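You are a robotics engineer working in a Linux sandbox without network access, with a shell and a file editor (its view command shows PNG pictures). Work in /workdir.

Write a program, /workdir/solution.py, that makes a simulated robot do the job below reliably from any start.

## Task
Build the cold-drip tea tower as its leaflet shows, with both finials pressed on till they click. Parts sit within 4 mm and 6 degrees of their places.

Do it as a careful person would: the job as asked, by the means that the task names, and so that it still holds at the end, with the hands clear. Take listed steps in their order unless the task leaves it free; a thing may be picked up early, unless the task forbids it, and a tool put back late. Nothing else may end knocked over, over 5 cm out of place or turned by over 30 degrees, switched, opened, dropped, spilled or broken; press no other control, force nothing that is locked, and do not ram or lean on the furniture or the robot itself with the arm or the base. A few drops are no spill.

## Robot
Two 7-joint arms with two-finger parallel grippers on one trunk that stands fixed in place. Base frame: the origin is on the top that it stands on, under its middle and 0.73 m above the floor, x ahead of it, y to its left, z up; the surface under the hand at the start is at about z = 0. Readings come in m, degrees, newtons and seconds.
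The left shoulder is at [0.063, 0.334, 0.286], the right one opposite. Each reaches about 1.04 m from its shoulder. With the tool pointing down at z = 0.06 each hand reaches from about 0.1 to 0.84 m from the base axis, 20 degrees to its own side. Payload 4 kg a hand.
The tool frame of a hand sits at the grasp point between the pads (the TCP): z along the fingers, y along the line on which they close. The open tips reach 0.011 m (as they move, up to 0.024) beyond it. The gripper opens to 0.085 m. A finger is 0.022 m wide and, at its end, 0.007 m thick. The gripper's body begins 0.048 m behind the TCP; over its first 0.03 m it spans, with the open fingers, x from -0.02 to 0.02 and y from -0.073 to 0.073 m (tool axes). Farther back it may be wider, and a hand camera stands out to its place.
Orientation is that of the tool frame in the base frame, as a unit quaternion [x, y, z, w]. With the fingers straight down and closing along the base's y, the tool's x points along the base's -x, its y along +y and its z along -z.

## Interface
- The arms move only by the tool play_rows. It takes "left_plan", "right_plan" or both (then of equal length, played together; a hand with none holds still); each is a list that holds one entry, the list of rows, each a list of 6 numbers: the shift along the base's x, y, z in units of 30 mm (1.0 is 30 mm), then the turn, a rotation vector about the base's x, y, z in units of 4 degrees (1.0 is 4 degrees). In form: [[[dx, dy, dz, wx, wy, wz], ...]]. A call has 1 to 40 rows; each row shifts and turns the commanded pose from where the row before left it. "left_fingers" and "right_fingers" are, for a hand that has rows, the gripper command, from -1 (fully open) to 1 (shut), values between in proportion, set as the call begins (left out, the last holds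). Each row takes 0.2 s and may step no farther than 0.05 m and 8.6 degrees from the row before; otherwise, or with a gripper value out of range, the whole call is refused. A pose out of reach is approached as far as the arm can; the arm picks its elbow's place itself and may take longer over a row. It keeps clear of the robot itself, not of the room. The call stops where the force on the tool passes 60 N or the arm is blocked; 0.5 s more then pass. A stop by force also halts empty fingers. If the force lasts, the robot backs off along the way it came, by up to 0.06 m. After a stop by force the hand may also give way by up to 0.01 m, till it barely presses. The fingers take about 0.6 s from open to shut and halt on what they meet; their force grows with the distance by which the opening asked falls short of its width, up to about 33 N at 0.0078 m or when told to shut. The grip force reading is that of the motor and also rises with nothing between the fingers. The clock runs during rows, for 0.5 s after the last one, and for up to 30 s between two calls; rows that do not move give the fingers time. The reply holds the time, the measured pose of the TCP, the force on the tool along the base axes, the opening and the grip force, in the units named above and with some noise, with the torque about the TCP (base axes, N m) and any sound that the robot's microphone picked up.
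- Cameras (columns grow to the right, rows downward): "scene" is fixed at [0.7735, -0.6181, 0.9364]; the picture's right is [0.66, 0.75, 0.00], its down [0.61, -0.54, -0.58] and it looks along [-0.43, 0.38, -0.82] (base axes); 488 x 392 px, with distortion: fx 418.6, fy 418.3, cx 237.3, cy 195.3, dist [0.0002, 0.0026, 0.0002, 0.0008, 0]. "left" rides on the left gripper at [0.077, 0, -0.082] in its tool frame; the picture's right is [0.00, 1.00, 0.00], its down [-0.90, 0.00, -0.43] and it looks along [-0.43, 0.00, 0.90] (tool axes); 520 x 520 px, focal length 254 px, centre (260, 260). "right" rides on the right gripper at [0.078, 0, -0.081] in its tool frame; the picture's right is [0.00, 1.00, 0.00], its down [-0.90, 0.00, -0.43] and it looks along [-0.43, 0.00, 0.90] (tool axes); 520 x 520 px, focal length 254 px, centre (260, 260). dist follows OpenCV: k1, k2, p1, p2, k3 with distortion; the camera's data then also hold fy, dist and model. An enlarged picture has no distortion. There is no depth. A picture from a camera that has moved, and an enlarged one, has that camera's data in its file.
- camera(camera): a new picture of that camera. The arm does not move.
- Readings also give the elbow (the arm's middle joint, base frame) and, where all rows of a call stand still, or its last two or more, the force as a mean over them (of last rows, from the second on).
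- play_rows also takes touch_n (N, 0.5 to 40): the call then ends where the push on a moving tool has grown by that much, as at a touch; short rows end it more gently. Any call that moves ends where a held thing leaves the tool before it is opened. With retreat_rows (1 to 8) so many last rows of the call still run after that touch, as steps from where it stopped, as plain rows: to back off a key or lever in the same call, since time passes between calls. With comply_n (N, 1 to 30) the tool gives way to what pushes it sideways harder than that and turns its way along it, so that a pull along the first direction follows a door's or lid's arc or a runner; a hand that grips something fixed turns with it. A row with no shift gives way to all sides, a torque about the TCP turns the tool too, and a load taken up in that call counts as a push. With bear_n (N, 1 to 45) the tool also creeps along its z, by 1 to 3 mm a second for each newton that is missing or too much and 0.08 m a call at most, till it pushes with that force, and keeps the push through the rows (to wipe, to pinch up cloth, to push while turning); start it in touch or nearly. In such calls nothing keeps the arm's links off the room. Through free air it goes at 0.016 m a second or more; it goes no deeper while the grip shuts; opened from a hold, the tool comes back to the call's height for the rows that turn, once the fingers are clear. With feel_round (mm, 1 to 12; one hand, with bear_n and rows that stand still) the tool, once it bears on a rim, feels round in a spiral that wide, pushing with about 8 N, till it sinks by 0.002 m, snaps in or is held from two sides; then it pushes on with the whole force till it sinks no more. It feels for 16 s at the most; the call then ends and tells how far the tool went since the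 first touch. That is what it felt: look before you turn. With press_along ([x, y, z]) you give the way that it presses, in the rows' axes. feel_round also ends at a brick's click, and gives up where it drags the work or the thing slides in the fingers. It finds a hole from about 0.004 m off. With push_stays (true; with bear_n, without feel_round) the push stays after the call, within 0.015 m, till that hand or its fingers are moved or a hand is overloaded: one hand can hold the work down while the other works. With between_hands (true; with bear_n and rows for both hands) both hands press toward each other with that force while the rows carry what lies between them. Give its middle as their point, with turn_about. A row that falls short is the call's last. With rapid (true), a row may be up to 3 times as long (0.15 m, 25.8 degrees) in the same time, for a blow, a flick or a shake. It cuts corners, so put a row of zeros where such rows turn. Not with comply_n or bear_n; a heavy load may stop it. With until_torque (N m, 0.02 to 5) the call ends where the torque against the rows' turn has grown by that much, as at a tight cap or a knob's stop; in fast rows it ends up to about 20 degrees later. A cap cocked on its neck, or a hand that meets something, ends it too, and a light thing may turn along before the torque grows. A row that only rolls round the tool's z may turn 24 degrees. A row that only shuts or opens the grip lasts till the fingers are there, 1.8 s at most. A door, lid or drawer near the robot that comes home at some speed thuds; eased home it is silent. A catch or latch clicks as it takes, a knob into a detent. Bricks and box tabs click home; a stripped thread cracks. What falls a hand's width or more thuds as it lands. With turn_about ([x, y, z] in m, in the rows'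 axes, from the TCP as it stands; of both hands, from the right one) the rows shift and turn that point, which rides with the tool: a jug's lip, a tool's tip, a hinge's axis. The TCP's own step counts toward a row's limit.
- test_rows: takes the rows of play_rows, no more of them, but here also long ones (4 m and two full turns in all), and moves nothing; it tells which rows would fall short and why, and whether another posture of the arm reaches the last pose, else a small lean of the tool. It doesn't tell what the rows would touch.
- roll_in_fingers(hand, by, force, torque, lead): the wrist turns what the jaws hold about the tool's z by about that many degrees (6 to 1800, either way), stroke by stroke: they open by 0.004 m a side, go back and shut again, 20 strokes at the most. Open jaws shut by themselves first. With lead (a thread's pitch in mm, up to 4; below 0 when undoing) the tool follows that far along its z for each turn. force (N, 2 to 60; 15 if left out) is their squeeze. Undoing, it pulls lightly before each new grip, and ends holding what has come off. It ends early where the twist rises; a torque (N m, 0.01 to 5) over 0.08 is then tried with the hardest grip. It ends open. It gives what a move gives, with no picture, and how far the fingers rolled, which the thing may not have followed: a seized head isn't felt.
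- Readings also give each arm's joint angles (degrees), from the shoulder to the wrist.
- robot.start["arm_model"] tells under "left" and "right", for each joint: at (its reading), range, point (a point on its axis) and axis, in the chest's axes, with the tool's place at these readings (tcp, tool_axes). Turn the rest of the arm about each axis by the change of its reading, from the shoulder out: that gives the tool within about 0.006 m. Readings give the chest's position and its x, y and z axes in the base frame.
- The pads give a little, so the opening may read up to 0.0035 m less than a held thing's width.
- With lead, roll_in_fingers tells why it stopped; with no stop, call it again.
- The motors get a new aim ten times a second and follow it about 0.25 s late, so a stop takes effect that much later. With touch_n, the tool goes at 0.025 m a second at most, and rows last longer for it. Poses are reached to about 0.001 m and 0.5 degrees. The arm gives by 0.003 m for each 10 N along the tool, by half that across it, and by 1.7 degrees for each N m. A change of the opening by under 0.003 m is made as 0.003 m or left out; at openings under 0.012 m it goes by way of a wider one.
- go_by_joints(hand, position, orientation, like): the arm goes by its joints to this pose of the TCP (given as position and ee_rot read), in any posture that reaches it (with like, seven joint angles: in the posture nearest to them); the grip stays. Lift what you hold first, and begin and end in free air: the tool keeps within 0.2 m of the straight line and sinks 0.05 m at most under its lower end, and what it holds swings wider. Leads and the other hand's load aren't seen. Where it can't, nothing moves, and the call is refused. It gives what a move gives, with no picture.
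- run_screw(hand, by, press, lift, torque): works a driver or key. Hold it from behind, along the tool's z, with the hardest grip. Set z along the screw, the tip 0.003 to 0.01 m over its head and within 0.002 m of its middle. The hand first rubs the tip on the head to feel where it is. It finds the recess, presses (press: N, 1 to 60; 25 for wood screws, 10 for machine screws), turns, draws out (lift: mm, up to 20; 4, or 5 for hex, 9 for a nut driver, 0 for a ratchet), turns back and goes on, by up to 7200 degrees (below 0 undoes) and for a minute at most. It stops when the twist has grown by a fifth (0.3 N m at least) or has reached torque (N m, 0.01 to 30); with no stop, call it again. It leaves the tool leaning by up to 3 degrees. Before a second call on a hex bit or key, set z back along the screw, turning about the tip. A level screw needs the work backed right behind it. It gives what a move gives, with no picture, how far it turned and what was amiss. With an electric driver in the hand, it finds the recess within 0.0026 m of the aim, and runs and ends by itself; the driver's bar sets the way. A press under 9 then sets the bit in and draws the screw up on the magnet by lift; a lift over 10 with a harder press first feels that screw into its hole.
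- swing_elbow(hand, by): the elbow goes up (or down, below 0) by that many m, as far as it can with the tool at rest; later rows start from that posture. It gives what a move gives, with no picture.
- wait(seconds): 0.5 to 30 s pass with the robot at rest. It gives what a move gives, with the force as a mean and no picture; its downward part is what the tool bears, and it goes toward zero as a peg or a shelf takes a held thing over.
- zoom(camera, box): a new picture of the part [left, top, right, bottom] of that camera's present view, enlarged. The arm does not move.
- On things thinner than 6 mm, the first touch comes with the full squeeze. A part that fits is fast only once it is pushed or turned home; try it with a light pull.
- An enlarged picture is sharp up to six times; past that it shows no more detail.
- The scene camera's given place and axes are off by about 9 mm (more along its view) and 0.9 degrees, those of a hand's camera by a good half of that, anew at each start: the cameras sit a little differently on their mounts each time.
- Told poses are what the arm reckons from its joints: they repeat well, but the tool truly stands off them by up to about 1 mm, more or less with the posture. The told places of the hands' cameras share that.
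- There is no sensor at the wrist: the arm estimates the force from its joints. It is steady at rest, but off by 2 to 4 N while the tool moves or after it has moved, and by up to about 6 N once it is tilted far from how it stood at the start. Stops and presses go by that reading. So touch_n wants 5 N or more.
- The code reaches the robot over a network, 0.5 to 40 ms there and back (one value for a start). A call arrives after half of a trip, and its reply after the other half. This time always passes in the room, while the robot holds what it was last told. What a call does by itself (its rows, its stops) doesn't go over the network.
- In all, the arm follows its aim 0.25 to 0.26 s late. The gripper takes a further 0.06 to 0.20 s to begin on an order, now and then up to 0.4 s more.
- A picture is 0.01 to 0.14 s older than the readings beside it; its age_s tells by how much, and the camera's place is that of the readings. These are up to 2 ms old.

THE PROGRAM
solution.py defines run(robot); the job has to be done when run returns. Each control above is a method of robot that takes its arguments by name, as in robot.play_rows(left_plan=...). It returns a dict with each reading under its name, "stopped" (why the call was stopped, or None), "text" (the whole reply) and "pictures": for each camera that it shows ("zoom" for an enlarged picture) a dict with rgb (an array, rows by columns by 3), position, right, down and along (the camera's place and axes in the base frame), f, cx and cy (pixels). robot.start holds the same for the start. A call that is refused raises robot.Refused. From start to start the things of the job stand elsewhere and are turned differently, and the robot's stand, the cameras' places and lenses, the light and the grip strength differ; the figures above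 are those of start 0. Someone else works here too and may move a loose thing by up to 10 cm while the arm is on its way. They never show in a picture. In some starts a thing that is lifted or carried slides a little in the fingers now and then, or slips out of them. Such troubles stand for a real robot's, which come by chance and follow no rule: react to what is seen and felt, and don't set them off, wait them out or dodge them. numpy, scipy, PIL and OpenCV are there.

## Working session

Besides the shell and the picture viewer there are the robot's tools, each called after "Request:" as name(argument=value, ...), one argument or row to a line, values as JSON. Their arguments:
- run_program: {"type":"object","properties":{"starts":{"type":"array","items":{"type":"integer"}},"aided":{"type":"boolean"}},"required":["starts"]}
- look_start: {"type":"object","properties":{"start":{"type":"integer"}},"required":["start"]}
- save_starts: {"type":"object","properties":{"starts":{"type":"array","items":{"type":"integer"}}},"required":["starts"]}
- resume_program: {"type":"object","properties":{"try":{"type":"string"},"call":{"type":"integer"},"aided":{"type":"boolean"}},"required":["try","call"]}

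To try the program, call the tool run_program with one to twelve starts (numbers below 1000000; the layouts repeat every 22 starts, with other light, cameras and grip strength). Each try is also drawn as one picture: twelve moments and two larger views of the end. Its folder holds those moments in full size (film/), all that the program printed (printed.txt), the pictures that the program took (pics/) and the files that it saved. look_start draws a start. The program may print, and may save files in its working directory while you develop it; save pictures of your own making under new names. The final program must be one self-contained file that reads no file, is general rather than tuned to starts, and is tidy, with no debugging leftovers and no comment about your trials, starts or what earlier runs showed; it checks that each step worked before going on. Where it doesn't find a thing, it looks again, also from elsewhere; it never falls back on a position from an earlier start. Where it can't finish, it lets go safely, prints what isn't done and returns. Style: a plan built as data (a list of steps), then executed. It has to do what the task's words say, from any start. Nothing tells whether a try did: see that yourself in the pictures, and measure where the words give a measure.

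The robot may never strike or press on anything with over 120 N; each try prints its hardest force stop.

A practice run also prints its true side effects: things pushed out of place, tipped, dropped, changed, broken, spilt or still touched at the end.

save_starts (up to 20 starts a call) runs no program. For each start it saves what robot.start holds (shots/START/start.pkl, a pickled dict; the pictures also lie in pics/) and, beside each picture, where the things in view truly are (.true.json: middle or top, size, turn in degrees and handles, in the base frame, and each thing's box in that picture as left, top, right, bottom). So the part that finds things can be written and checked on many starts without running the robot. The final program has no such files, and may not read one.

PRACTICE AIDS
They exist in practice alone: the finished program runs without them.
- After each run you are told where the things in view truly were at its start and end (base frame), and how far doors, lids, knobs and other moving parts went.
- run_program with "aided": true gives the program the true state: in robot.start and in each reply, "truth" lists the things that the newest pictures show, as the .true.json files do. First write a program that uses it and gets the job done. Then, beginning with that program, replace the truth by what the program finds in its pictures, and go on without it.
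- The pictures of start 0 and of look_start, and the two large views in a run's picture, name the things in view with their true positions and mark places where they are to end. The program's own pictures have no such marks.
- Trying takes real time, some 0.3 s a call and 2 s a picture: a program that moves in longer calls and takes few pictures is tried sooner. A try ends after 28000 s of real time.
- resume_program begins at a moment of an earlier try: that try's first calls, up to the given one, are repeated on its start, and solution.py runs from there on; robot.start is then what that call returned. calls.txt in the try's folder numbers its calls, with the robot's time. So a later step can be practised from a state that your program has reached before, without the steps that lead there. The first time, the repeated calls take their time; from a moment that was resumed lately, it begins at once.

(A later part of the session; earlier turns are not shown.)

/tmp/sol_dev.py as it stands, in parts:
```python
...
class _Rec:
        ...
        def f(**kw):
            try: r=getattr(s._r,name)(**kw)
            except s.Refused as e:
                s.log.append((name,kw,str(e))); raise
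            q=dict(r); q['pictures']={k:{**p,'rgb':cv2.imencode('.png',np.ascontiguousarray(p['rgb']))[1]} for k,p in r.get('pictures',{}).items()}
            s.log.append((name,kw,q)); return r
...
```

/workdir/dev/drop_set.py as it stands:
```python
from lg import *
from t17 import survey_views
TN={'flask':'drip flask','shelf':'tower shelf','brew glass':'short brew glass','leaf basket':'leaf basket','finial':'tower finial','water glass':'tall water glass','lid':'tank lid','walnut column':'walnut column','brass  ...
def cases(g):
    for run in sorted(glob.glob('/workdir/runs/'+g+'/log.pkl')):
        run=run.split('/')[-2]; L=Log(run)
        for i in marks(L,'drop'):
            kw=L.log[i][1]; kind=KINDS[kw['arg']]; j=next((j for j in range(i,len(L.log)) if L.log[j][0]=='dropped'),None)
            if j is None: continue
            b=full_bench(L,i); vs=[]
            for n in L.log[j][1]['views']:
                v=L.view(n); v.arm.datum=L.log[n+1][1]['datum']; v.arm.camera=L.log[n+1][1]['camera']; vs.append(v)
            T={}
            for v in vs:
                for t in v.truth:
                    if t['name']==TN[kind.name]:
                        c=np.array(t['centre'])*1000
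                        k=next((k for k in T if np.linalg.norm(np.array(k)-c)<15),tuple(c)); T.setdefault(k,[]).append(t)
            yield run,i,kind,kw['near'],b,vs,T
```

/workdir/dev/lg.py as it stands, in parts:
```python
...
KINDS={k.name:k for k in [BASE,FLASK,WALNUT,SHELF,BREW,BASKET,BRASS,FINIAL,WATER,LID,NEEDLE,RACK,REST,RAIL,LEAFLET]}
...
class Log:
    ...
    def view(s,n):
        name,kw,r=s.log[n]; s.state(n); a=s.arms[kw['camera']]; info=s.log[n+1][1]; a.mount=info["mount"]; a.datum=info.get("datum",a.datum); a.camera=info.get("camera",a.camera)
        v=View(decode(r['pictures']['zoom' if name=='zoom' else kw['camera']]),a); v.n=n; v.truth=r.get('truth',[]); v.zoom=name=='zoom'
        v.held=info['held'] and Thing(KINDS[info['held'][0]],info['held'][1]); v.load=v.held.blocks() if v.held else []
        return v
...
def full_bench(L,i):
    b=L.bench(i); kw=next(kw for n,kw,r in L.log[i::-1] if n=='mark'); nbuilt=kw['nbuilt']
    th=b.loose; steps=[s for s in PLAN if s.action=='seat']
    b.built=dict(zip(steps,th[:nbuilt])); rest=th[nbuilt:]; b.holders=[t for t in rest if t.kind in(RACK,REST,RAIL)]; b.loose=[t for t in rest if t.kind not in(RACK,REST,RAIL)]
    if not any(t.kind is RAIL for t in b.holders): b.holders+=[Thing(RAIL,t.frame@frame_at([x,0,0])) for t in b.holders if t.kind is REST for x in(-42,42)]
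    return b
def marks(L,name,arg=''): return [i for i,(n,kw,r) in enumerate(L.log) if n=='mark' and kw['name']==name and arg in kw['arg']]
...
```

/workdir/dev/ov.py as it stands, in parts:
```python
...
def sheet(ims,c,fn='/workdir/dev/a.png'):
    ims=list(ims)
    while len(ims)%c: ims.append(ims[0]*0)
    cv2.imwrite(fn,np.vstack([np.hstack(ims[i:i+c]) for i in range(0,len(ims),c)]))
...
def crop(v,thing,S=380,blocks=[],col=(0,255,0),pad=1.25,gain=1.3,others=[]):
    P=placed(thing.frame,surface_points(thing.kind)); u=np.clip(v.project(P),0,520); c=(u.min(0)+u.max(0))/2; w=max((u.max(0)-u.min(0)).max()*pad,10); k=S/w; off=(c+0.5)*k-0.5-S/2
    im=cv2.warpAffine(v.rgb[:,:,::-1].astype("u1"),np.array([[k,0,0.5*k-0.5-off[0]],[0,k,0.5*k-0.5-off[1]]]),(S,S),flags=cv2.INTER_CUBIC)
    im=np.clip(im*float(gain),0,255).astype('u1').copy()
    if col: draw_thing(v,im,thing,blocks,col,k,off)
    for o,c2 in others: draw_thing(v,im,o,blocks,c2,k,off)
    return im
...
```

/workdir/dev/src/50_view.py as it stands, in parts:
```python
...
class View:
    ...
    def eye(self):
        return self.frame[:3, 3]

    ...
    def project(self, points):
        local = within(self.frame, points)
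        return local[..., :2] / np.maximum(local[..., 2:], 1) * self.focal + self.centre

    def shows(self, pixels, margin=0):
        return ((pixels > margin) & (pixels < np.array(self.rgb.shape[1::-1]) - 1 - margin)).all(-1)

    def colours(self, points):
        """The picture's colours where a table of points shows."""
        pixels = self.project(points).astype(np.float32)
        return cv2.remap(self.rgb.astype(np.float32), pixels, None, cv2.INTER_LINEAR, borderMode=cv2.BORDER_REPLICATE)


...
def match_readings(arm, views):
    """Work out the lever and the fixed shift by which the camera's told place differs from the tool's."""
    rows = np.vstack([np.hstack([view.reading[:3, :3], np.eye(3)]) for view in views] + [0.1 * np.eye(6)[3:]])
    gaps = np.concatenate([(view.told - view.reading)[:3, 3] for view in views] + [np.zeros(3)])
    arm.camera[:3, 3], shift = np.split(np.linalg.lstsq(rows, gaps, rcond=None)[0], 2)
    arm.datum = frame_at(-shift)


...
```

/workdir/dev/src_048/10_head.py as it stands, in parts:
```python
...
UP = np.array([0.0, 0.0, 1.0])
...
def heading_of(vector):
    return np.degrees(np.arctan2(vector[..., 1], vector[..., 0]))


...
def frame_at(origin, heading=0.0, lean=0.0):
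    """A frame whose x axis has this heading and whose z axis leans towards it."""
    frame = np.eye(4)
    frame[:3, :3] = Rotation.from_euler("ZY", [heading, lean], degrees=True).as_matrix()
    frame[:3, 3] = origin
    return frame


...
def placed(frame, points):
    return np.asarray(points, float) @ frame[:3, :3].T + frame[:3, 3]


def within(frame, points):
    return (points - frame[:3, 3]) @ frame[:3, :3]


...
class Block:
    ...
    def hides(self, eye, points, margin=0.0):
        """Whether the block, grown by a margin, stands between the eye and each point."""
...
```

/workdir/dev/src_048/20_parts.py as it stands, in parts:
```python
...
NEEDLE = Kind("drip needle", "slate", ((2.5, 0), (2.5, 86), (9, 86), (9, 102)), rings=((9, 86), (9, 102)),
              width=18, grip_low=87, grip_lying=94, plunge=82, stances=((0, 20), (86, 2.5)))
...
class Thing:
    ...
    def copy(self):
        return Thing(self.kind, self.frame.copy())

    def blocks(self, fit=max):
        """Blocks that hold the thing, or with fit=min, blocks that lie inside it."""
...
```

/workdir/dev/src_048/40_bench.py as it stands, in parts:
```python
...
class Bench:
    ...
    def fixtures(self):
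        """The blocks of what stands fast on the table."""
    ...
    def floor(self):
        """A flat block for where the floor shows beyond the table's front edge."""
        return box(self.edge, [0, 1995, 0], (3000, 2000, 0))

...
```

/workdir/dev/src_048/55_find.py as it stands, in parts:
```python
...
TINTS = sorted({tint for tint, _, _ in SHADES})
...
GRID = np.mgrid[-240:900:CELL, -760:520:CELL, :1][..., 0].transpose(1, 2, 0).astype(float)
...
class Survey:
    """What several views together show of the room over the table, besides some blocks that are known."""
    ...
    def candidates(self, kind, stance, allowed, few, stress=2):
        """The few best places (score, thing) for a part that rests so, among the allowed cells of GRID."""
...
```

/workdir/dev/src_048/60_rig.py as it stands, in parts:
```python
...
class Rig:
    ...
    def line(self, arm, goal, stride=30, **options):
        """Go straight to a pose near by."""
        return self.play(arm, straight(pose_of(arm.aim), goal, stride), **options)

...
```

```bash
cd /workdir/dev; export OMP_NUM_THREADS=1; cat t75.py; cat t76.py; cat t77.py; python t75.py 046_start338 'drip needle' | tail -30
```

```text
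# t75.py RUN kindname: truth of that kind over time (changes only)
from lg import *
from drop_set import TN
L=Log(sys.argv[1]); seen=set()
for i,(n,kw,r) in enumerate(L.log):
    if n=='setback': print(i,'!!',kw['text'],kw['where'][-3:])
    if n=='mark' and kw['name']=='search': print(i,'search',[kw['n'] for n,kw,r in L.log[i:i+16] if n=='view'][:4])
    if isinstance(r,dict):
        for t in r.get('truth',[]):
            if t['name']==TN[sys.argv[2]]:
                k=(tuple(np.round(np.array(t['centre'])*250)),t['tilt']//3)
                if k not in seen: seen.add(k); print(i,'   ',t['centre'],'tilt',t['tilt'],'yaw',t['yaw'])
# t76.py RUN:n[:x,y,z] ... crops of pictures round a point
from lg import *
ims=[]; Ls={}
for a in sys.argv[1:]:
    run,n,*p=a.split(':'); L=Ls.setdefault(run,None) or Log(run); Ls[run]=L; v=L.view(int(n))
    if p:
        c=np.array(eval(p[0]),float); th=Thing(BREW,frame_at(c-UP*32)); im=crop(v,th,S=380,col=None,gain=1.15,pad=float(p[1]) if len(p)>1 else 1.8)
    else: im=cv2.resize(np.clip(v.rgb[:,:,::-1]*1.15,0,255).astype('u1'),(380,380),interpolation=cv2.INTER_AREA)
    cv2.putText(im,run[-3:]+' '+n,(5,20),0,0.6,(255,255,255),2); ims.append(im)
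sheet(ims,4)
from lg import *
L=Log('045_start312'); b=full_bench(L,marks(L,'shift')[0]); th=next(t for t in b.loose if t.kind is FLASK); print(th.middle,th.axis,b.edge[:3,3],heading_of(b.edge[:3,0]),within(b.edge,th.middle))
for arm in b.arms:
  for c in (False,True):
    poses,odd=grasps(th,c); ob=b.obstacles(arm,th); hand=hand_spheres(ready_opening(FLASK))
    for p in poses:
        col=np.array([raised(p,h) for h in (0,25,50)])
        room=arm.joint_room(col).min()
        if room>-10:
            hg=[hand_gap(col,hand,[k]).min() for k in ob]; lg=[arm.link_gap(col,[k]).min() for k in ob]
            print(arm.name,c,p.round(),'room %.0f'%room,'hand %.0f'%min(hg),np.argmin(hg),'link %.0f'%min(lg),np.argmin(lg))
print([(i,k.frame[:3,3].round().tolist()) for i,k in enumerate(ob[:14])])
1     [0.545, 0.272, 0.071] tilt 0 yaw 179.0
146 search [148, 151, 154, 158]
252 !! the flask is not where it was ['go', 'arrive', 'check_hold']
254 search [257, 260, 263, 266]
706 !! the brass column is not where it was ['go', 'arrive', 'check_hold']
708 search [710, 713, 716, 719]
840 !! the brass column is not where it was ['go', 'arrive', 'check_hold']
842 search [844, 847, 850, 853]
966 !! the shelf is not where it was ['go', 'arrive', 'check_hold']
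968 search [970, 973, 976, 979]
1522 !! the water glass is not where it was ['go', 'arrive', 'check_hold']
1524 search [1526, 1529, 1532, 1535]
1720 !! the drip needle cannot be reached ['seat', 'fetch', 'shift']
1722 search [1725, 1731, 1734]
1775 !! the drip needle is not where it was ['shift', 'examine', 'sight']
1777 search [1779, 1782, 1785, 1788]
1842 !! the drip needle cannot be reached ['seat', 'fetch', 'shift']
1844 search [1846, 1849, 1852, 1855]
1891 !! the drip needle cannot be reached ['seat', 'fetch', 'shift']
1893 search [1895, 1898, 1901, 1904]
1943 !! the drip needle is not where it was ['shift', 'examine', 'sight']
1945 search [1947, 1950, 1953, 1956]
2143 !! the drip needle was not picked up ['seat', 'fetch']
2146 search [2150]
2192 !! the left hand was held up: stopped in row 4 (left hand): the force on the tool changed by as much as was asked; the commanded pose now lies on the row's line, as far along as the tool got ['take_hold', 'slide', 'arrive']
2195 search [2199]
2232 !! the drip needle cannot be reached ['seat', 'fetch', 'shift']
```

```bash
cd /workdir/dev; export OMP_NUM_THREADS=1; cat > t84.py <<'EOF'
# things known at each mark, changes only
from lg import *
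L=Log(sys.argv[1]); a,b_=int(sys.argv[2]),int(sys.argv[3]); prev=set()
for i,(n,kw,r) in enumerate(L.log):
    if n=='mark':
        cur={(k,tuple(np.round(Thing(KINDS[k],f).middle/3).astype(int)*3),round(Thing(KINDS[k],f).lean/2)*2) for k,f in kw['things']}
        if a<=i<=b_ and (cur!=prev): print(i,kw['name'],kw['arg'][:30],'+',[(k,*map(int,m),l) for k,m,l in cur-prev],'-',[(k,*map(int,m),l) for k,m,l in prev-cur])
        prev=cur
    if n=='setback' and a<=i<=b_: print(i,'!!',kw['text'][:80])
EOF
python t84.py 046_start338 1500 2240 | cut -c1-260; python t76.py 046_start338:1725 046_start338:1731 046_start338:1779 046_start338:1782
```

```text
1517 line_up  + [] - [('water glass', 186, -15, 45, 0)]
1522 !! the water glass is not where it was
1549 seat panel 7: seat the water glass + [('water glass', 126, 21, 30, 90)] - []
1569 put_down  + [] - [('water glass', 126, 21, 30, 90)]
1574 let_go  + [('water glass', 201, 39, 30, 90)] - []
1597 line_up  + [] - [('water glass', 201, 39, 30, 90)]
1633 lower  + [('brass column', 366, 30, 180, 0), ('finial', 366, 30, 237, 0), ('brass column', 372, 153, 180, 0), ('walnut column', 375, 153, 81, 0), ('shelf', 369, 93, 123, 0), ('flask', 369, 93, 57, 0), ('base', 369, 93, 21, 0), ('finial', 372, 153, 237, 0)
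1636 let_go  + [('water glass', 372, 90, 252, 0)] - []
1660 line_up  + [] - [('lid', 117, 231, 9, 0)]
1687 lower  + [('brass column', 375, 150, 177, 0), ('brass column', 369, 27, 177, 0), ('brew glass', 372, 90, 144, 0), ('water glass', 372, 90, 249, 0), ('shelf', 372, 90, 120, 0), ('flask', 372, 90, 54, 0), ('base', 372, 90, 18, 0), ('walnut column', 369, 30,
1690 let_go  + [('lid', 372, 90, 297, 0)] - []
1720 !! the drip needle cannot be reached
1722 search  + [] - [('drip needle', -135, 33, 9, 90)]
1753 seat panel 8: seat the drip needle + [('drip needle', -162, -168, 18, 100)] - []
1775 !! the drip needle is not where it was
1777 search  + [] - [('drip needle', -162, -168, 18, 100)]
1820 seat panel 8: seat the drip needle + [('drip needle', -183, -174, 9, 90)] - []
1842 !! the drip needle cannot be reached
1843 recover the drip needle cannot be reac + [('drip needle', -201, -162, 12, 94)] - [('drip needle', -183, -174, 9, 90)]
1844 search  + [] - [('drip needle', -201, -162, 12, 94)]
1882 seat panel 8: seat the drip needle + [('drip needle', -207, 69, 30, 56)] - []
1891 !! the drip needle cannot be reached
1892 recover the drip needle cannot be reac + [('drip needle', -204, 51, 42, 60)] - [('drip needle', -207, 69, 30, 56)]
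1893 search  + [] - [('drip needle', -204, 51, 42, 60)]
1921 seat panel 8: seat the drip needle + [('drip needle', -159, -165, 12, 92)] - []
1943 !! the drip needle is not where it was
1945 search  + [] - [('drip needle', -159, -165, 12, 92)]
1992 seat panel 8: seat the drip needle + [('drip needle', -165, -135, 24, 108)] - []
2011 pick  + [('drip needle', -156, -141, 27, 60)] - [('drip needle', -165, -135, 24, 108)]
2024 pick  + [('drip needle', -162, -138, 24, 64)] - [('drip needle', -156, -141, 27, 60)]
2033 pick  + [('drip needle', -165, -138, 30, 76)] - [('drip needle', -162, -138, 24, 64)]
2047 pick  + [('drip needle', -162, -138, 33, 76)] - [('drip needle', -165, -138, 30, 76)]
2059 pick  + [('drip needle', -165, -138, 27, 76)] - [('drip needle', -162, -138, 33, 76)]
2071 shift  + [('drip needle', -159, -135, 27, 112)] - [('drip needle', -165, -138, 27, 76)]
2089 pick  + [('drip needle', -156, -138, 27, 64)] - [('drip needle', -159, -135, 27, 112)]
2099 pick  + [('drip needle', -174, -138, 18, 74)] - [('drip needle', -156, -138, 27, 64)]
2113 shift  + [('drip needle', -165, -135, 24, 108)] - [('drip needle', -174, -138, 18, 74)]
2131 pick  + [('drip needle', -189, -138, 9, 82)] - [('drip needle', -165, -135, 24, 108)]
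2143 !! the drip needle was not picked up
2144 recover the drip needle was not picked + [('drip needle', -186, -138, 12, 86)] - [('drip needle', -189, -138, 9, 82)]
2160 pick  + [('drip needle', -192, -138, 6, 88)] - [('drip needle', -186, -138, 12, 86)]
2172 pick  + [('drip needle', -189, -138, 9, 84)] - [('drip needle', -192, -138, 6, 88)]
2192 !! the left hand was held up: stopped in row 4 (left hand): the force on the tool c
2193 recover the left hand was held up: sto + [('drip needle', -186, -138, 15, 88)] - [('drip needle', -189, -138, 9, 84)]
2209 pick  + [('drip needle', -189, -138, 9, 86)] - [('drip needle', -186, -138, 15, 88)]
2221 shift  + [('drip needle', -195, -138, 12, 92)] - [('drip needle', -189, -138, 9, 86)]
2232 !! the drip needle cannot be reached
2233 stand_back  + [('drip needle', -183, -138, 12, 92)] - [('drip needle', -195, -138, 12, 92)]
```

View /workdir/dev/a.png

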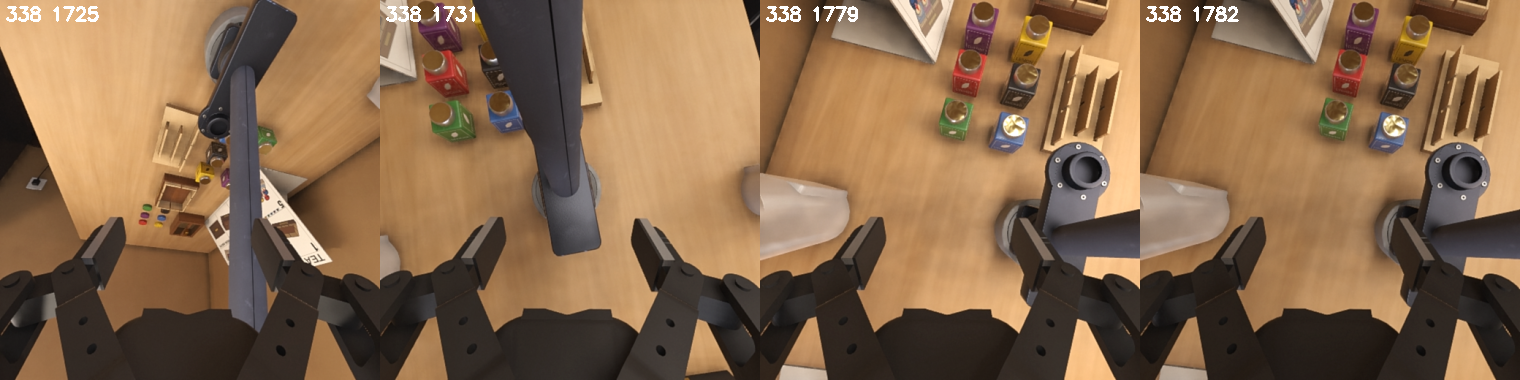

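```bash
cd /workdir/dev; export OMP_NUM_THREADS=1; python t84.py 046_start338 0 1530 | grep -i "needle\|!!" | cut -c1-330; python - <<'EOF'
from lg import *
L=Log('046_start338'); b=full_bench(L,1722); print(b.edge.round(2)); 
for p in [(-135,33,0),(-162,-168,0),(-207,69,0),(-165,-135,0),(-88,200,0)]: print(p,within(b.edge,np.array(p,float)).round())
EOF
```

```text
225 seat panel 2: seat the flask + [('rest rail', 633, 96, 9, 0), ('rest rail', 552, 3, 9, 0), ('rest rail', 549, 96, 9, 0), ('brass column', 609, 234, 60, 0), ('walnut column', 609, 303, 66, 0), ('drip needle', -132, 33, 9, 88), ('shelf rest', 594, 6, 3, 0), ('shelf rest', 591, 96, 3, 0), ('rest rail', 636, 6, 9, 0)] - [('brass
252 !! the flask is not where it was
585 line_up  + [('drip needle', -135, 33, 9, 90)] - [('drip needle', -132, 33, 9, 88), ('brew glass', -87, 198, 33, 0)]
706 !! the brass column is not where it was
840 !! the brass column is not where it was
966 !! the shelf is not where it was
1522 !! the water glass is not where it was
[[  1.   0.   0.   0.]
 [  0.   1.   0. 384.]
 [  0.   0.   1.   0.]
 [  0.   0.   0.   1.]]
(-135, 33, 0) [-135. -351.    0.]
(-162, -168, 0) [-162. -552.    0.]
(-207, 69, 0) [-207. -315.    0.]
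(-165, -135, 0) [-165. -519.    0.]
(-88, 200, 0) [ -88. -184.    0.]
```

```bash
cd /workdir/dev; export OMP_NUM_THREADS=1; python t84.py 046_start338 0 230 | cut -c1-900; python lg.py 046_start338 144 226 | grep -v "play" | cut -c1-140 | head -70
```

```text
146 search  + [('leaf basket', 303, 309, 24, 0), ('walnut column', 687, 306, 66, 0), ('column rack', 618, 270, 9, 0), ('walnut column', 612, 306, 66, 0), ('water glass', 186, -15, 45, 0), ('brass column', 684, 234, 60, 0), ('brass column', 612, 237, 60, 0), ('finial', 267, 174, 12, 86), ('base', 372, 90, 21, 0), ('shelf', 594, 6, 21, 0), ('finial', 270, 234, 12, 86), ('brew glass', -87, 198, 33, 0), ('lid', 117, 231, 9, 0), ('shelf', 591, 96, 21, 0), ('flask', 423, 291, 39, 0)] - []
225 seat panel 2: seat the flask + [('rest rail', 552, 3, 9, 0), ('rest rail', 633, 96, 9, 0), ('shelf rest', 591, 96, 3, 0), ('shelf rest', 594, 6, 3, 0), ('walnut column', 609, 303, 66, 0), ('drip needle', -132, 33, 9, 88), ('brass column', 609, 234, 60, 0), ('rest rail', 549, 96, 9, 0), ('rest rail', 636, 6, 9, 0)] - [('walnut column', 612, 306, 66, 0), ('brass column', 612, 237, 60, 0)]
144    fit fits column rack 1 q 0.19 [-10.9  14.4   0. ] [ 0.   0.  -5.8]
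145    fit fits column rack 1 q 0.28 [-4.7  4.7  0. ] [0.  0.  6.4]
146 ## search 
148 camera left 
151 camera left 
154 camera left 
157 go_b l 0  t155 [ 42.4 -60.9 368.6 -36.4   0.2] o85.2 f [-1.  0. -1.] q3 -3  
158 camera left 
161 go_b l 0  t165 [221.2 674.2 428.6  64.7   0.2] o85.2 f [-1.  0. -2.] q3 2  
163 go_b r 0  t171 [110.  -64.6 371.4 123.5  15.2] o85.2 f [-0.  0.  1.] q3 -9  
164 camera right 
167 camera right 
170 camera right 
173 camera right 
176 camera right 
178    fit review lid 1 q 0.62 [-0.7  0.1  0. ] [0. 0. 0.]
179    fit review lid 1 q 0.62 [-0.7  0.1  0. ] [0. 0. 0.]
180    fit review finial 1 q 0.67 [ 0.6 -0.5  0. ] [ 0. -0. -0.]
181    fit review finial 1 q 0.67 [ 0.6 -0.5  0. ] [ 0. -0. -0.]
182    fit review shelf 1 q 0.64 [-0.3  0.7  0. ] [0. 0. 0.]
183    fit review shelf 1 q 0.64 [-0.3  0.7  0. ] [0. 0. 0.]
184    fit review shelf 1 q 0.62 [-0.1  0.5  0. ] [0. 0. 0.]
185    fit review shelf 1 q 0.62 [-0.1  0.5  0. ] [0. 0. 0.]
186    fit review leaf basket 1 q 0.63 [-0.1 -0.   0. ] [0. 0. 0.]
187    fit review leaf basket 1 q 0.63 [-0.1 -0.   0. ] [0. 0. 0.]
188    fit review finial 1 q 0.57 [ 0.3 -0.2  0. ] [ 0.  0. -0.]
189    fit review finial 1 q 0.57 [ 0.3 -0.2  0. ] [ 0.  0. -0.]
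190    fit review brass column 1 q 0.60 [ 0.2 -0.1  0. ] [0. 0. 0.]
191    fit review brass column 1 q 0.60 [ 0.2 -0.1  0. ] [0. 0. 0.]
192    fit review brass column 1 q 0.62 [-1.2 -2.9  0. ] [0. 0. 0.]
193    fit review brass column 1 q 0.62 [-1.2 -2.9  0. ] [0. 0. 0.]
194    fit review walnut column 1 q 0.55 [-0.8 -1.9  0. ] [0. 0. 0.]
195    fit review walnut column 1 q 0.54 [-0.7 -1.9  0. ] [0. 0. 0.]
196    fit review flask 1 q 0.45 [-0.1 -0.2  0. ] [0. 0. 0.]
197    fit review flask 1 q 0.45 [-0.1 -0.2  0. ] [0. 0. 0.]
198    fit review water glass 1 q 0.45 [-0.1 -0.4  0. ] [0. 0. 0.]
199    fit review water glass 1 q 0.45 [-0.1 -0.4  0. ] [0. 0. 0.]
200    fit fits drip needle 1 q 0.21 [10.5 -6.   0. ] [0. 0. 0.]
201    fit fits drip needle 1 q 0.34 [ 6.5 -8.3  0. ] [0. 0. 0.]
202    fit fits drip needle 1 q 0.34 [ 1.7 -8.4  0. ] [0. 0. 0.]
203    fit fits drip needle 1 q 0.25 [11.1 12.7 -0. ] [ 4.8  0.  -0.3]
204    fit fits drip needle 1 q 0.18 [5.3 7.1 0. ] [ 3.4 -0.  -0.2]
205    fit fits drip needle 1 q 0.21 [-7.5 -6.1  0. ] [ 2.   0.  -0.1]
206    fit fits drip needle 1 q 0.17 [ 2.4 -4.6 -0. ] [-1.7  0.   0.1]
207    fit fits drip needle 1 q 0.16 [ 3.3 -3.4  0. ] [-4.   0.   0.3]
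208    fit fits drip needle 1 q 0.12 [2.9 5.7 0. ] [ 0.2  0.  -0. ]
209    fit fits drip needle 1 q 0.25 [-7.7  7.4  0. ] [ 1.1 -0.  -0.1]
210    fit fits drip needle 1 q 0.24 [-11.2   8.4  -0. ] [ 2.4  0.  -0.2]
211    fit fit_tumbled drip needle 1 q 0.43 [-5.5 -2.9  7.9] [ 3.1  7.6 -0.1]
212    fit fit_tumbled drip needle 1 q 0.42 [9.7 3.9 9.3] [-13.1   8.1   0.1]
213    fit fit_tumbled drip needle 1 q 0.47 [4.  5.2 6. ] [-6.   3.8  0. ]
214    fit fit_tumbled drip needle 1 q 0.51 [3.8 3.4 5.5] [-3.9 -1.6 -0. ]
215    fit fit_tumbled drip needle 1 q 0.51 [-0.9  0.9  2.9] [0.2 0.2 0. ]
216    fit fit_tumbled drip needle 1 q 0.49 [ 0.1 -0.1  3.9] [-1.1 -1.4  0. ]
217    fit fit_tumbled drip needle 1 q 0.51 [-0.   0.2 -0. ] [0.1 0.1 0. ]
218    fit fit_tumbled drip needle 1 q 0.39 [-2.7 -3.8 13.3] [-4.1  5.7 -0. ]
219    fit fit_tumbled drip needle 1 q 0.40 [ 0.   5.8 -9.7] [ 1.5 -8.2 -0. ]
220    fit fit_tumbled drip needle 1 q 0.42 [-0.4 -2.1 10.7] [-4.2  5.2 -0.1]
221    fit fit_tumbled drip needle 1 q 0.43 [ 1.5  4.6 -7. ] [-0.9  0.6 -0. ]
222    fit fit_tumbled drip needle 1 q 0.37 [  3.2   3.1 -14. ] [-0.9 15.2  0.3]
223    fit fit_tumbled drip needle 1 q 0.36 [ 7.1  2.  -8. ] [-4.9  2.8 -0. ]
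224    fit fit_tumbled drip needle 1 q 0.40 [ 1.2  1.1 -0.3] [ 0.8  0.5 -0. ]
225 ## seat panel 2: seat the flask
```

```bash
cd /workdir/dev; export OMP_NUM_THREADS=1; python lg.py 046_start338 0 146 | grep -i "needle\|rack\|camera" | cut -c1-140 | head -70; cat > t85.py <<'EOF'
from lg import *
L=Log(sys.argv[1]); i=marks(L,'search')[0]; j=marks(L,'seat')[0]
b=full_bench(L,i); T=[t for t in L.st['truth'] if t['name']=='drip needle'][0]; c=np.array(T['centre'])*1000
th=Thing(NEEDLE,frame_at([c[0],c[1],20])); ims=[]
for n,(name,kw,r) in enumerate(L.log[:j]):
    if name=='camera':
        v=L.view(n)
        if v.shows(v.project(th.top),5):
            im=crop(v,th,S=260,gain=1.1,pad=2.2); cv2.putText(im,str(n),(5,20),0,0.6,(255,255,255),2); ims.append(im)
sheet(ims,6)
EOF
python t85.py 046_start338
```

```text
7 camera left 
9 camera right 
12 camera left 
15 camera left 
19 camera left 
22 camera left 
27 camera right 
30 camera right 
33 camera right 
36 camera right 
39 camera right 
42 camera right 
47 camera right 
53 camera right 
58 camera right 
63 camera right 
73 camera left 
78 camera left 
83 camera left 
88 camera left 
95 camera left 
142    fit fits column rack 1 q 0.59 [-2.3 -1.8  0. ] [0.  0.  0.8]
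143    fit fits column rack 1 q 0.24 [17.4  0.   0. ] [ 0.   0.  -1.2]
144    fit fits column rack 1 q 0.19 [-10.9  14.4   0. ] [ 0.   0.  -5.8]
145    fit fits column rack 1 q 0.28 [-4.7  4.7  0. ] [0.  0.  6.4]
```

View /workdir/dev/a.png

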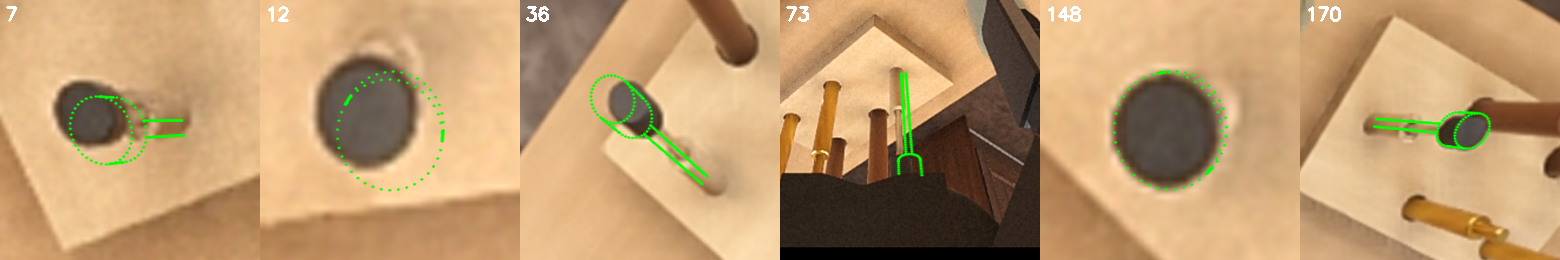

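```bash
cd /workdir/dev; export OMP_NUM_THREADS=1; cat t17.py | head -30; cat tail.py | head -70
```

```text
from lg import *
def true_leaflet(L):
    for r in [L.st]+[r for _,_,r in L.log if isinstance(r,dict)]:
        for t in r.get('truth',[]):
            if t['name']=='leaflet': return Thing(LEAFLET,frame_at(np.array(t['centre'])*1000,t['yaw']+90,-60)),t
def survey_views(L):
    end=marks(L,'seat')[0]; vs=[L.view(kw['n']) for n,kw,r in L.log[:end] if n=='view']; b=full_bench(L,end)
    for a in b.arms: match_readings(a,[v for v in vs if v.arm is a and not v.zoom])
    return [v for v in vs if not v.zoom],b
if __name__=='__main__':
  ims=[]
  for run in sorted(glob.glob('/workdir/runs/0[12][890]_*/log.pkl')):
    run=run.split('/')[-2]; L=Log(run); tl,t=true_leaflet(L); kw=L.log[marks(L,'seat')[0]][1]
    print(run,vec(np.linalg.inv(tl.frame)@kw['leaflet']).round(1),t.get('size'),t['tilt'])
    if run=='020_start23':
        vs,b=survey_views(L)
        for v in vs[:12]:
            im=v.rgb[:,:,::-1].copy(); draw_thing(v,im,tl); draw_thing(v,im,b.leaflet,col=(0,0,255)); ims.append(cv2.resize(im,(380,380),interpolation=cv2.INTER_AREA))
  sheet(ims,4)

# ---- dev only
_run=run; _LOG=[]
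def _wrap_fit():
    global fit
    f0=fit
    def fit(views,things,freedoms,blocks):
        b=[t.frame.copy() for t in things]; q=f0(views,things,freedoms,blocks)
        fr=sys._getframe(1)
        while fr.f_code.co_name in('fit_any_way','fit_loose','fit_resting','fit_best','fit_tower','<listcomp>'): fr=fr.f_back
        who=fr.f_code.co_name
        if who!='find': _R.log.append(('fit',dict(who=who,q=q,kinds=[t.kind.name for t in things],before=b,after=[t.frame.copy() for t in things],freedoms=np.array(freedoms,float),views=[v.n for v in views],blocks=[(x.frame,x.half,x.round) for x in blocks]),None))
        return q
import sys,traceback
def run(robot):
    global _R
    _R=_Rec(robot); _wrap_fit()
    p0=Rig.picture
    def picture(s,arm,around=None,margin=0):
        v=p0(s,arm,around,margin); v.n=len(_R.log)-1
        _R.log.append(('view',dict(n=v.n,mount=arm.mount.copy(),datum=arm.datum.copy(),camera=arm.camera.copy(),held=arm.held and (arm.held.kind.name,arm.held.frame.copy())),None)); return v
    Rig.picture=picture
    def mark(name):
        m=getattr(Builder,name)
        def w(s,*a,**k):
            b=s.bench
            _R.log.append(('mark',dict(name=name,arg=str(a[0]) if a and isinstance(a[0],(Step,Exception)) else '',things=[(t.kind.name,t.frame.copy()) for t in b.things()],nbuilt=len(b.built),held=[(x.name,x.held.kind.name,x.held.frame.copy()) for x in b.arms if x.held],edge=b.edge,leaflet=b.leaflet and b.leaflet.frame,mounts={x.name:x.mount.copy() for x in b.arms}),None))
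            try: return m(s,*a,**k)
            except Setback as e:
                if name in('seat','press','get_ready','recover'): _R.log.append(('setback',dict(text=str(e),where=[f'{f.name}' for f in traceback.extract_tb(e.__traceback__) if f.name!='w']),None))
                raise
        setattr(Builder,name,w)
    for n in ('get_ready','seat','press','recover','pick','line_up','let_go','shift','search','put_down','find_tower','stand_back','lower'):
        if hasattr(Builder,n): mark(n)
    try: _run(_R)
    finally:
        _R.save(); print('t',[r['time'] for _,_,r in _R.log if isinstance(r,dict) and 'time' in r][-1],'real',round(_tm.time()-_R.t0))
```

```bash
cd /workdir/dev; export OMP_NUM_THREADS=1; cat > t86.py <<'EOF'
# needle's score in the first stock
from lg import *
runs=[f.split('/')[-2] for f in sorted(glob.glob('/workdir/runs/0[34]*/log.pkl'))]; runs=[r for r in runs if r[:3] in('032','034','037','043','045','046')]
for run in runs[int(sys.argv[1])::2]:
    L=Log(run); end=marks(L,'search')[0]; vs=[L.view(kw['n']) for n,kw,r in L.log[:end] if n=='view']; b=full_bench(L,end)
    for a in b.arms: match_readings(a,[v for v in vs if v.arm is a and not v.zoom])
    vs=[v for v in vs if not v.zoom]
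    th=[t for t in full_bench(L,marks(L,'seat')[0]).loose if t.kind is NEEDLE and t.upright]
    if run=='046_start338': th=[Thing(NEEDLE,frame_at([545,272,20]))]
    if not th: print(run,'none'); continue
    th=th[0]; blocks=b.fixtures()+b.base.blocks(); out=[]
    near=np.linalg.norm(GRID-th.foot*[1,1,0],axis=2)<10
    for bl in (blocks+[b.floor()],blocks):
        s=Survey(vs,bl); c=s.candidates(NEEDLE,NEEDLE.stances[0],near,1); out.append('%.2f'%(c[0][0] if c else 0))
    sh=np.array([x[tuple(np.round(v.project(th.top-UP*3)).astype(int)[::-1])] for v,x in zip(vs,s.shares) if v.shows(v.project(th.top),3)]); sh=sh[sh.sum(1)>50]
    print(run,out,len(sh),{t:int(m) for t,m in zip(TINTS,sh.mean(0)) if m>3},flush=True)
EOF
(python t86.py 0 > o1.txt 2>&1 & python t86.py 1 > o2.txt 2>&1; wait); cat o1.txt o2.txt | sort -k2 | head -60
```

```text
046_start338 ['0.09', '0.09'] 3 {'glass': 6, 'leaves': 4, 'other': 19, 'paper': 31, 'slate': 37}
045_start317 ['0.18', '0.18'] 4 {'leaves': 19, 'other': 21, 'paper': 23, 'slate': 31}
046_start349 ['0.21', '0.21'] 6 {'leaves': 20, 'other': 22, 'paper': 19, 'slate': 35}
045_start321 ['0.21', '0.23'] 5 {'glass': 6, 'leaves': 11, 'other': 16, 'paper': 26, 'slate': 38}
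043_start280 ['0.22', '0.22'] 3 {'leaves': 9, 'other': 16, 'paper': 25, 'slate': 45}
034_start225 ['0.24', '0.25'] 3 {'glass': 4, 'other': 11, 'paper': 33, 'slate': 47}
046_start335 ['0.27', '0.21'] 4 {'glass': 4, 'leaves': 5, 'other': 16, 'paper': 32, 'slate': 41}
032_start145 ['0.27', '0.27'] 6 {'leaves': 11, 'other': 18, 'paper': 13, 'slate': 56}
037_start259 ['0.27', '0.27'] 6 {'leaves': 12, 'other': 18, 'paper': 16, 'slate': 52}
037_start253 ['0.28', '0.28'] 3 {'leaves': 11, 'other': 13, 'paper': 19, 'slate': 55}
043_start270 ['0.29', '0.27'] 3 {'other': 7, 'paper': 26, 'slate': 62}
034_start215 ['0.29', '0.29'] 6 {'leaves': 10, 'other': 20, 'paper': 17, 'slate': 51}
037_start250 ['0.30', '0.30'] 5 {'leaves': 9, 'other': 16, 'paper': 11, 'slate': 62}
034_start233 ['0.31', '0.31'] 6 {'leaves': 3, 'other': 7, 'paper': 12, 'slate': 75}
037_start256 ['0.32', '0.32'] 4 {'leaves': 3, 'other': 9, 'paper': 23, 'slate': 62}
034_start159 ['0.32', '0.32'] 4 {'leaves': 4, 'other': 12, 'paper': 21, 'slate': 61}
032_start146 ['0.32', '0.32'] 4 {'leaves': 6, 'other': 10, 'paper': 16, 'slate': 66}
037_start263 ['0.32', '0.32'] 5 {'other': 6, 'paper': 31, 'slate': 60}
037_start254 ['0.32', '0.32'] 6 {'other': 6, 'paper': 18, 'slate': 72}
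032_start143 ['0.33', '0.32'] 4 {'leaves': 14, 'other': 17, 'paper': 13, 'slate': 55}
032_start142 ['0.33', '0.33'] 3 {'leaves': 7, 'other': 12, 'paper': 19, 'slate': 59}
037_start255 ['0.33', '0.34'] 4 {'glass': 3, 'leaves': 3, 'other': 8, 'paper': 28, 'slate': 56}
043_start299 ['0.34', '0.37'] 5 {'leaves': 3, 'other': 8, 'paper': 23, 'slate': 62}
045_start314 ['0.35', '0.30'] 5 {'leaves': 7, 'other': 13, 'paper': 12, 'slate': 66}
045_start312 ['0.35', '0.33'] 5 {'leaves': 7, 'other': 9, 'paper': 19, 'slate': 64}
043_start269 ['0.35', '0.35'] 3 {'other': 7, 'paper': 23, 'slate': 63}
032_start141 ['0.35', '0.35'] 4 {'leaves': 10, 'other': 14, 'paper': 9, 'slate': 66}
037_start251 ['0.35', '0.35'] 4 {'leaves': 5, 'other': 9, 'paper': 17, 'slate': 65}
037_start252 ['0.35', '0.35'] 4 {'leaves': 8, 'other': 11, 'paper': 18, 'slate': 60}
043_start272 ['0.36', '0.32'] 4 {'glass': 4, 'leaves': 6, 'other': 14, 'paper': 20, 'slate': 54}
034_start161 ['0.36', '0.36'] 6 {'leaves': 4, 'other': 10, 'paper': 13, 'slate': 70}
043_start283 ['0.36', '0.36'] 6 {'leaves': 8, 'other': 10, 'paper': 9, 'slate': 71}
034_start160 ['0.37', '0.35'] 3 {'other': 6, 'paper': 20, 'slate': 68}
043_start285 ['0.37', '0.37'] 5 {'other': 8, 'paper': 30, 'slate': 59}
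032_start144 ['0.37', '0.37'] 6 {'other': 4, 'paper': 12, 'slate': 82}
034_start157 ['0.38', '0.36'] 5 {'leaves': 6, 'other': 10, 'paper': 15, 'slate': 66}
043_start281 ['0.38', '0.38'] 5 {'leaves': 5, 'other': 7, 'paper': 10, 'slate': 76}
045_start325 ['0.40', '0.40'] 6 {'leaves': 3, 'other': 6, 'paper': 13, 'slate': 76}
032_start147 ['0.40', '0.40'] 6 {'other': 5, 'paper': 20, 'slate': 72}
037_start277 ['0.40', '0.42'] 5 {'leaves': 5, 'other': 6, 'paper': 9, 'slate': 78}
032_start140 ['0.41', '0.36'] 4 {'leaves': 9, 'other': 9, 'paper': 8, 'slate': 73}
034_start158 ['0.41', '0.36'] 6 {'leaves': 12, 'other': 16, 'paper': 15, 'slate': 56}
046_start342 ['0.41', '0.41'] 7 {'leaves': 5, 'other': 11, 'paper': 12, 'slate': 69}
034_start214 ['0.42', '0.43'] 3 {'leaves': 4, 'other': 6, 'paper': 15, 'slate': 73}
037_start247 ['0.43', '0.43'] 3 {'other': 5, 'paper': 14, 'slate': 77}
043_start266 ['0.43', '0.43'] 3 {'other': 8, 'paper': 17, 'slate': 72}
046_start331 ['0.44', '0.44'] 3 {'other': 4, 'paper': 9, 'slate': 84}
043_start278 ['0.44', '0.44'] 4 {'other': 8, 'paper': 11, 'slate': 77}
034_start241 ['0.45', '0.45'] 4 {'other': 4, 'paper': 6, 'slate': 88}
037_start258 ['0.46', '0.46'] 3 {'other': 4, 'paper': 9, 'slate': 85}
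043_start307 ['0.46', '0.46'] 3 {'other': 6, 'paper': 12, 'slate': 78}
043_start300 ['0.46', '0.46'] 4 {'leaves': 10, 'other': 6, 'paper': 6, 'slate': 76}
046_start345 ['0.46', '0.46'] 5 {'other': 4, 'paper': 12, 'slate': 81}
045_start310 ['0.49', '0.49'] 3 {'other': 3, 'paper': 10, 'slate': 85}
034_start219 ['0.49', '0.49'] 3 {'other': 4, 'paper': 10, 'slate': 84}
034_start156 ['0.49', '0.49'] 3 {'other': 6, 'paper': 12, 'slate': 79}
```

```bash
cd /workdir/dev; export OMP_NUM_THREADS=1; cat > t87.py <<'EOF'
# top view in the table's axes
from lg import *
ims=[]
for run in sys.argv[1:]:
    L=Log(run); end=marks(L,'seat')[0]; b=full_bench(L,end)
    vs=[L.view(kw['n']) for n,kw,r in L.log if n=='view' and L.log[kw['n']][0]=='camera']
    vs=[v for v in vs if v.eye[2]>380 and within(b.edge,v.eye)[0]<250][:14]
    P=np.mgrid[20:-820:-2,-420:300:2].transpose(1,2,0)[...,::-1]; P=placed(b.edge,np.dstack([P,np.full(P.shape[:2],10)]))
    st=[]
    for v in vs:
        c=v.colours(P); ok=v.shows(v.project(P))&~np.any([k.hides(v.eye,P,3) for k in v.fingers+v.load+b.fixtures()],axis=0); c[~ok]=np.nan; st.append(c)
    im=np.nan_to_num(np.nanmedian(st,0)).astype('u1')[:,:,::-1].copy()
    for a in (-160,-140,-100): cv2.line(im,((a+420)//2,0),((a+420)//2,420),(0,255,0),1)
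    for o in (-180,-680): cv2.line(im,(0,(20-o)//2),(360,(20-o)//2),(0,255,0),1)
    cv2.putText(im,run[-3:]+' %d'%heading_of(b.edge[:3,0]),(5,20),0,0.6,(255,255,255),2); ims.append(im)
sheet(ims,5)
EOF
python t87.py 046_start338 046_start335 046_start331 046_start342 046_start345 046_start349 045_start312 045_start325 043_start285 043_start299 2>/dev/null
```

```text
(no output)
```

View /workdir/dev/a.png

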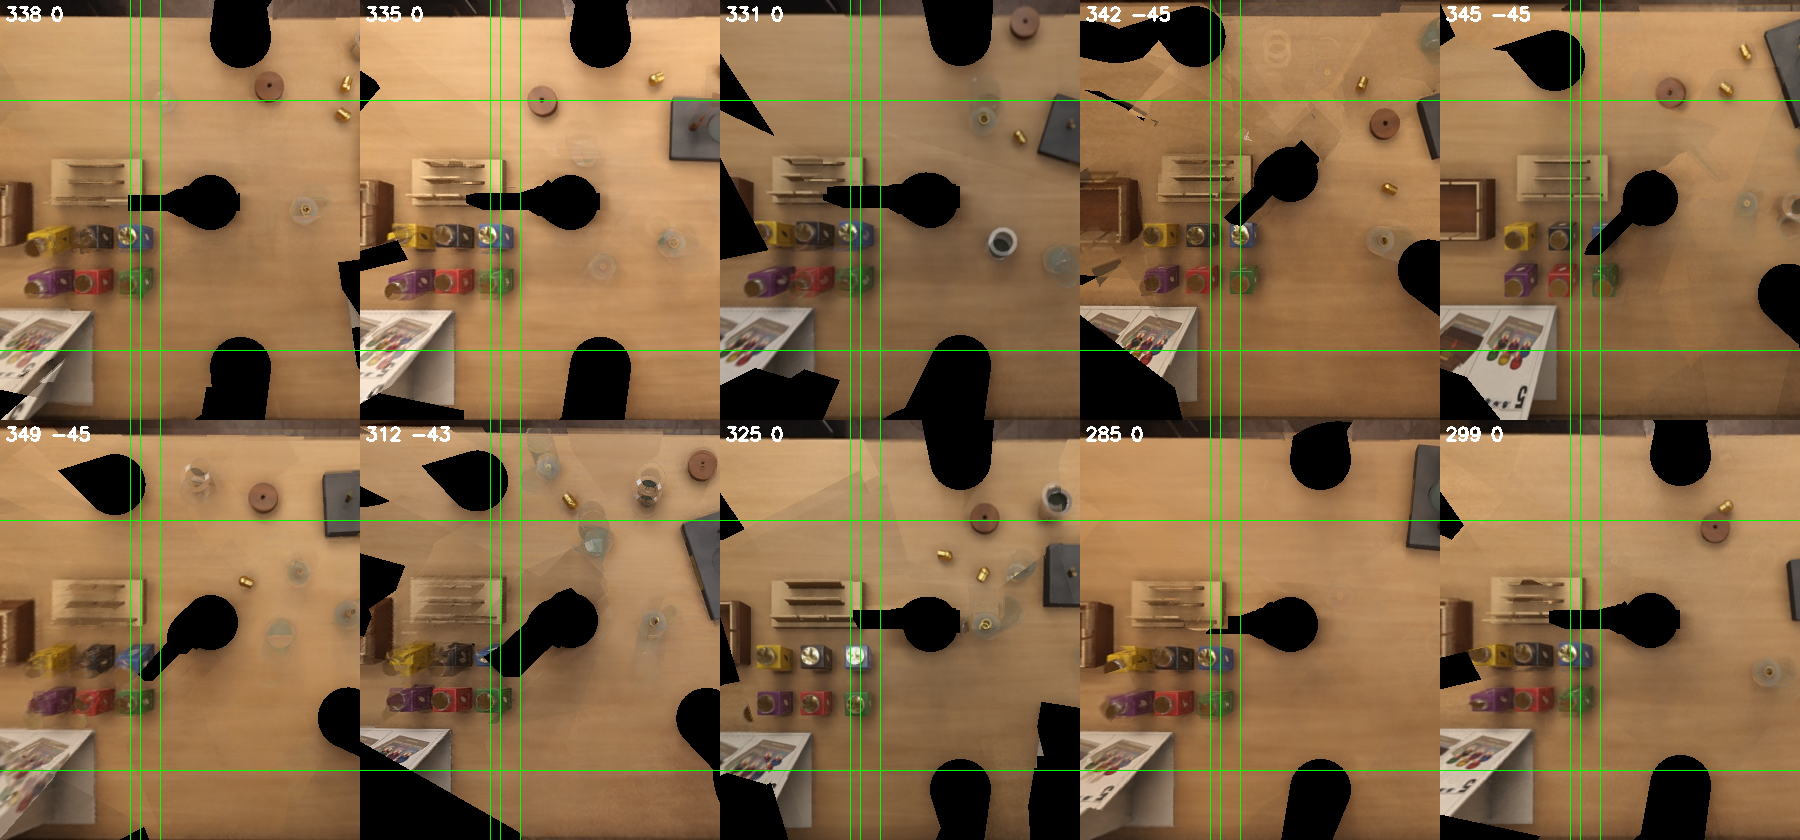

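```bash
cd /workdir/dev; export OMP_NUM_THREADS=1; python t75.py 046_start335 shelf | tail -18;  python t75.py 046_start349 shelf | tail -22; python t75.py 046_start342 'leaf basket' | tail -22;  python t75.py 046_start345 'drip needle' | tail -22
```

```text
1065     [0.569, 0.004, 0.081] tilt 0 yaw 168.0
1067     [0.568, 0.005, 0.13] tilt 0 yaw 168.0
1068     [0.544, -0.075, 0.005] tilt 180 yaw -169.0
1071 !! the shelf is not where it was ['go', 'arrive', 'check_hold']
1073 search [1075, 1078, 1081, 1084]
1143 !! the shelf cannot be reached ['seat', 'fetch', 'shift']
1145 search [1147, 1150, 1153, 1156]
1203 !! the shelf cannot be reached ['seat', 'fetch', 'shift']
1205 search [1207, 1210, 1213, 1216]
1273 !! the shelf cannot be reached ['seat', 'fetch', 'shift']
1275 search [1277, 1280, 1283, 1286]
1333 !! the shelf cannot be reached ['seat', 'fetch', 'shift']
1335 search [1337, 1340, 1343, 1346]
1393 !! the shelf cannot be reached ['seat', 'fetch', 'shift']
1395 search [1397, 1400, 1403, 1406]
1463 !! the shelf cannot be reached ['seat', 'fetch', 'shift']
1465 search [1467, 1470, 1473, 1476]
1673 !! the shelf cannot be reached ['seat', 'fetch', 'shift']
650     [0.4, -0.061, 0.122] tilt 0 yaw 138.0
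712     [0.4, -0.062, 0.122] tilt 0 yaw 138.0
744 !! the leaf basket is not where it was ['go', 'arrive', 'check_hold']
746 search [748, 751, 754, 758]
956 !! the brass column is not where it was ['go', 'arrive', 'check_hold']
958 search [960, 963, 966, 969]
1089     [0.381, -0.188, 0.005] tilt 0 yaw 124.0
1091 !! the shelf is not where it was ['slide', 'arrive', 'check_hold']
1094 search [1096, 1099, 1102, 1105]
1317 !! the shelf cannot be reached ['seat', 'fetch', 'shift']
1319 search [1321, 1324, 1327, 1330]
1395 !! the shelf cannot be reached ['seat', 'fetch', 'shift']
1397 search [1399, 1402, 1405, 1408]
1473 !! the shelf cannot be reached ['seat', 'fetch', 'shift']
1475 search [1477, 1480, 1483, 1486]
1551 !! the shelf cannot be reached ['seat', 'fetch', 'shift']
1553 search [1555, 1558, 1561, 1564]
1637 !! the shelf is not where it was ['pick', 'take_hold', 'sight']
1640 search [1642, 1645, 1648, 1651]
1716 !! the shelf is not where it was ['shift', 'examine', 'sight']
1718 search [1720, 1723, 1726, 1729]
1870 !! the shelf is not where it was ['shift', 'examine', 'sight']
390 search [392, 395, 398, 401]
528 !! the shelf is not where it was ['go', 'arrive', 'check_hold']
530 search [532, 535, 538, 541]
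727     [0.149, 0.179, 0.084] tilt 0 yaw 34.0
729     [0.146, 0.117, 0.162] tilt 6 yaw -1.0
730     [-0.005, 0.089, 0.024] tilt 180 yaw -151.0
733 !! the leaf basket is not where it was ['go', 'arrive', 'check_hold']
735 search [737, 740, 743, 746]
822 !! the leaf basket cannot be reached ['seat', 'fetch', 'shift']
824 search [826, 830, 833, 836]
907 !! the leaf basket was not picked up ['seat', 'fetch']
910 search [915, 920]
931 !! the leaf basket is not where it was ['_pick', 'pick', 'take_hold']
934 search [938, 941, 944, 947]
996 !! the leaf basket cannot be reached ['seat', 'fetch', 'shift']
998 search [1000, 1003, 1006, 1009]
1039 !! the leaf basket cannot be reached ['seat', 'fetch', 'shift']
1041 search [1043, 1046, 1050, 1053]
1085     [-0.009, 0.083, 0.024] tilt 180 yaw -145.0
1087 !! the leaf basket is not where it was ['_pick', 'pick', 'take_hold']
1090 search [1092, 1095, 1098, 1101]
1129 !! the leaf basket cannot be reached ['seat', 'fetch', 'shift']
1213 search [1215, 1218, 1221, 1224]
1701 !! the lid is not where it was ['go', 'arrive', 'check_hold']
1704 search [1706, 1709, 1712, 1717]
1793     [0.519, -0.179, 0.132] tilt 1 yaw 142.0
1795     [0.499, -0.164, 0.295] tilt 1 yaw 143.0
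1796     [0.433, -0.117, 0.034] tilt 65 yaw 160.0
1797     [0.441, -0.112, 0.025] tilt 80 yaw -128.0
1799 !! the drip needle is not where it was ['go', 'arrive', 'check_hold']
1801 search [1803, 1806, 1809, 1812]
1860 !! the drip needle cannot be reached ['seat', 'fetch', 'shift']
1862 search [1864, 1867, 1870, 1873]
1913 !! the drip needle cannot be reached ['seat', 'fetch', 'shift']
1915 search [1918, 1921, 1924, 1927]
1994 !! the drip needle is not where it was ['shift', 'examine', 'sight']
1996 search [1998, 2002, 2005, 2010]
2060 !! the drip needle is not where it was ['pick', 'take_hold', 'sight']
2063 search [2066, 2069, 2072, 2075]
2124 !! the drip needle is not where it was ['shift', 'examine', 'sight']
2126 search [2128, 2131, 2134, 2137]
2184 !! the drip needle is not where it was ['shift', 'examine', 'sight']
2186 search [2188, 2191, 2194, 2197]
2262 !! the drip needle cannot be reached ['seat', 'fetch', 'shift']
```

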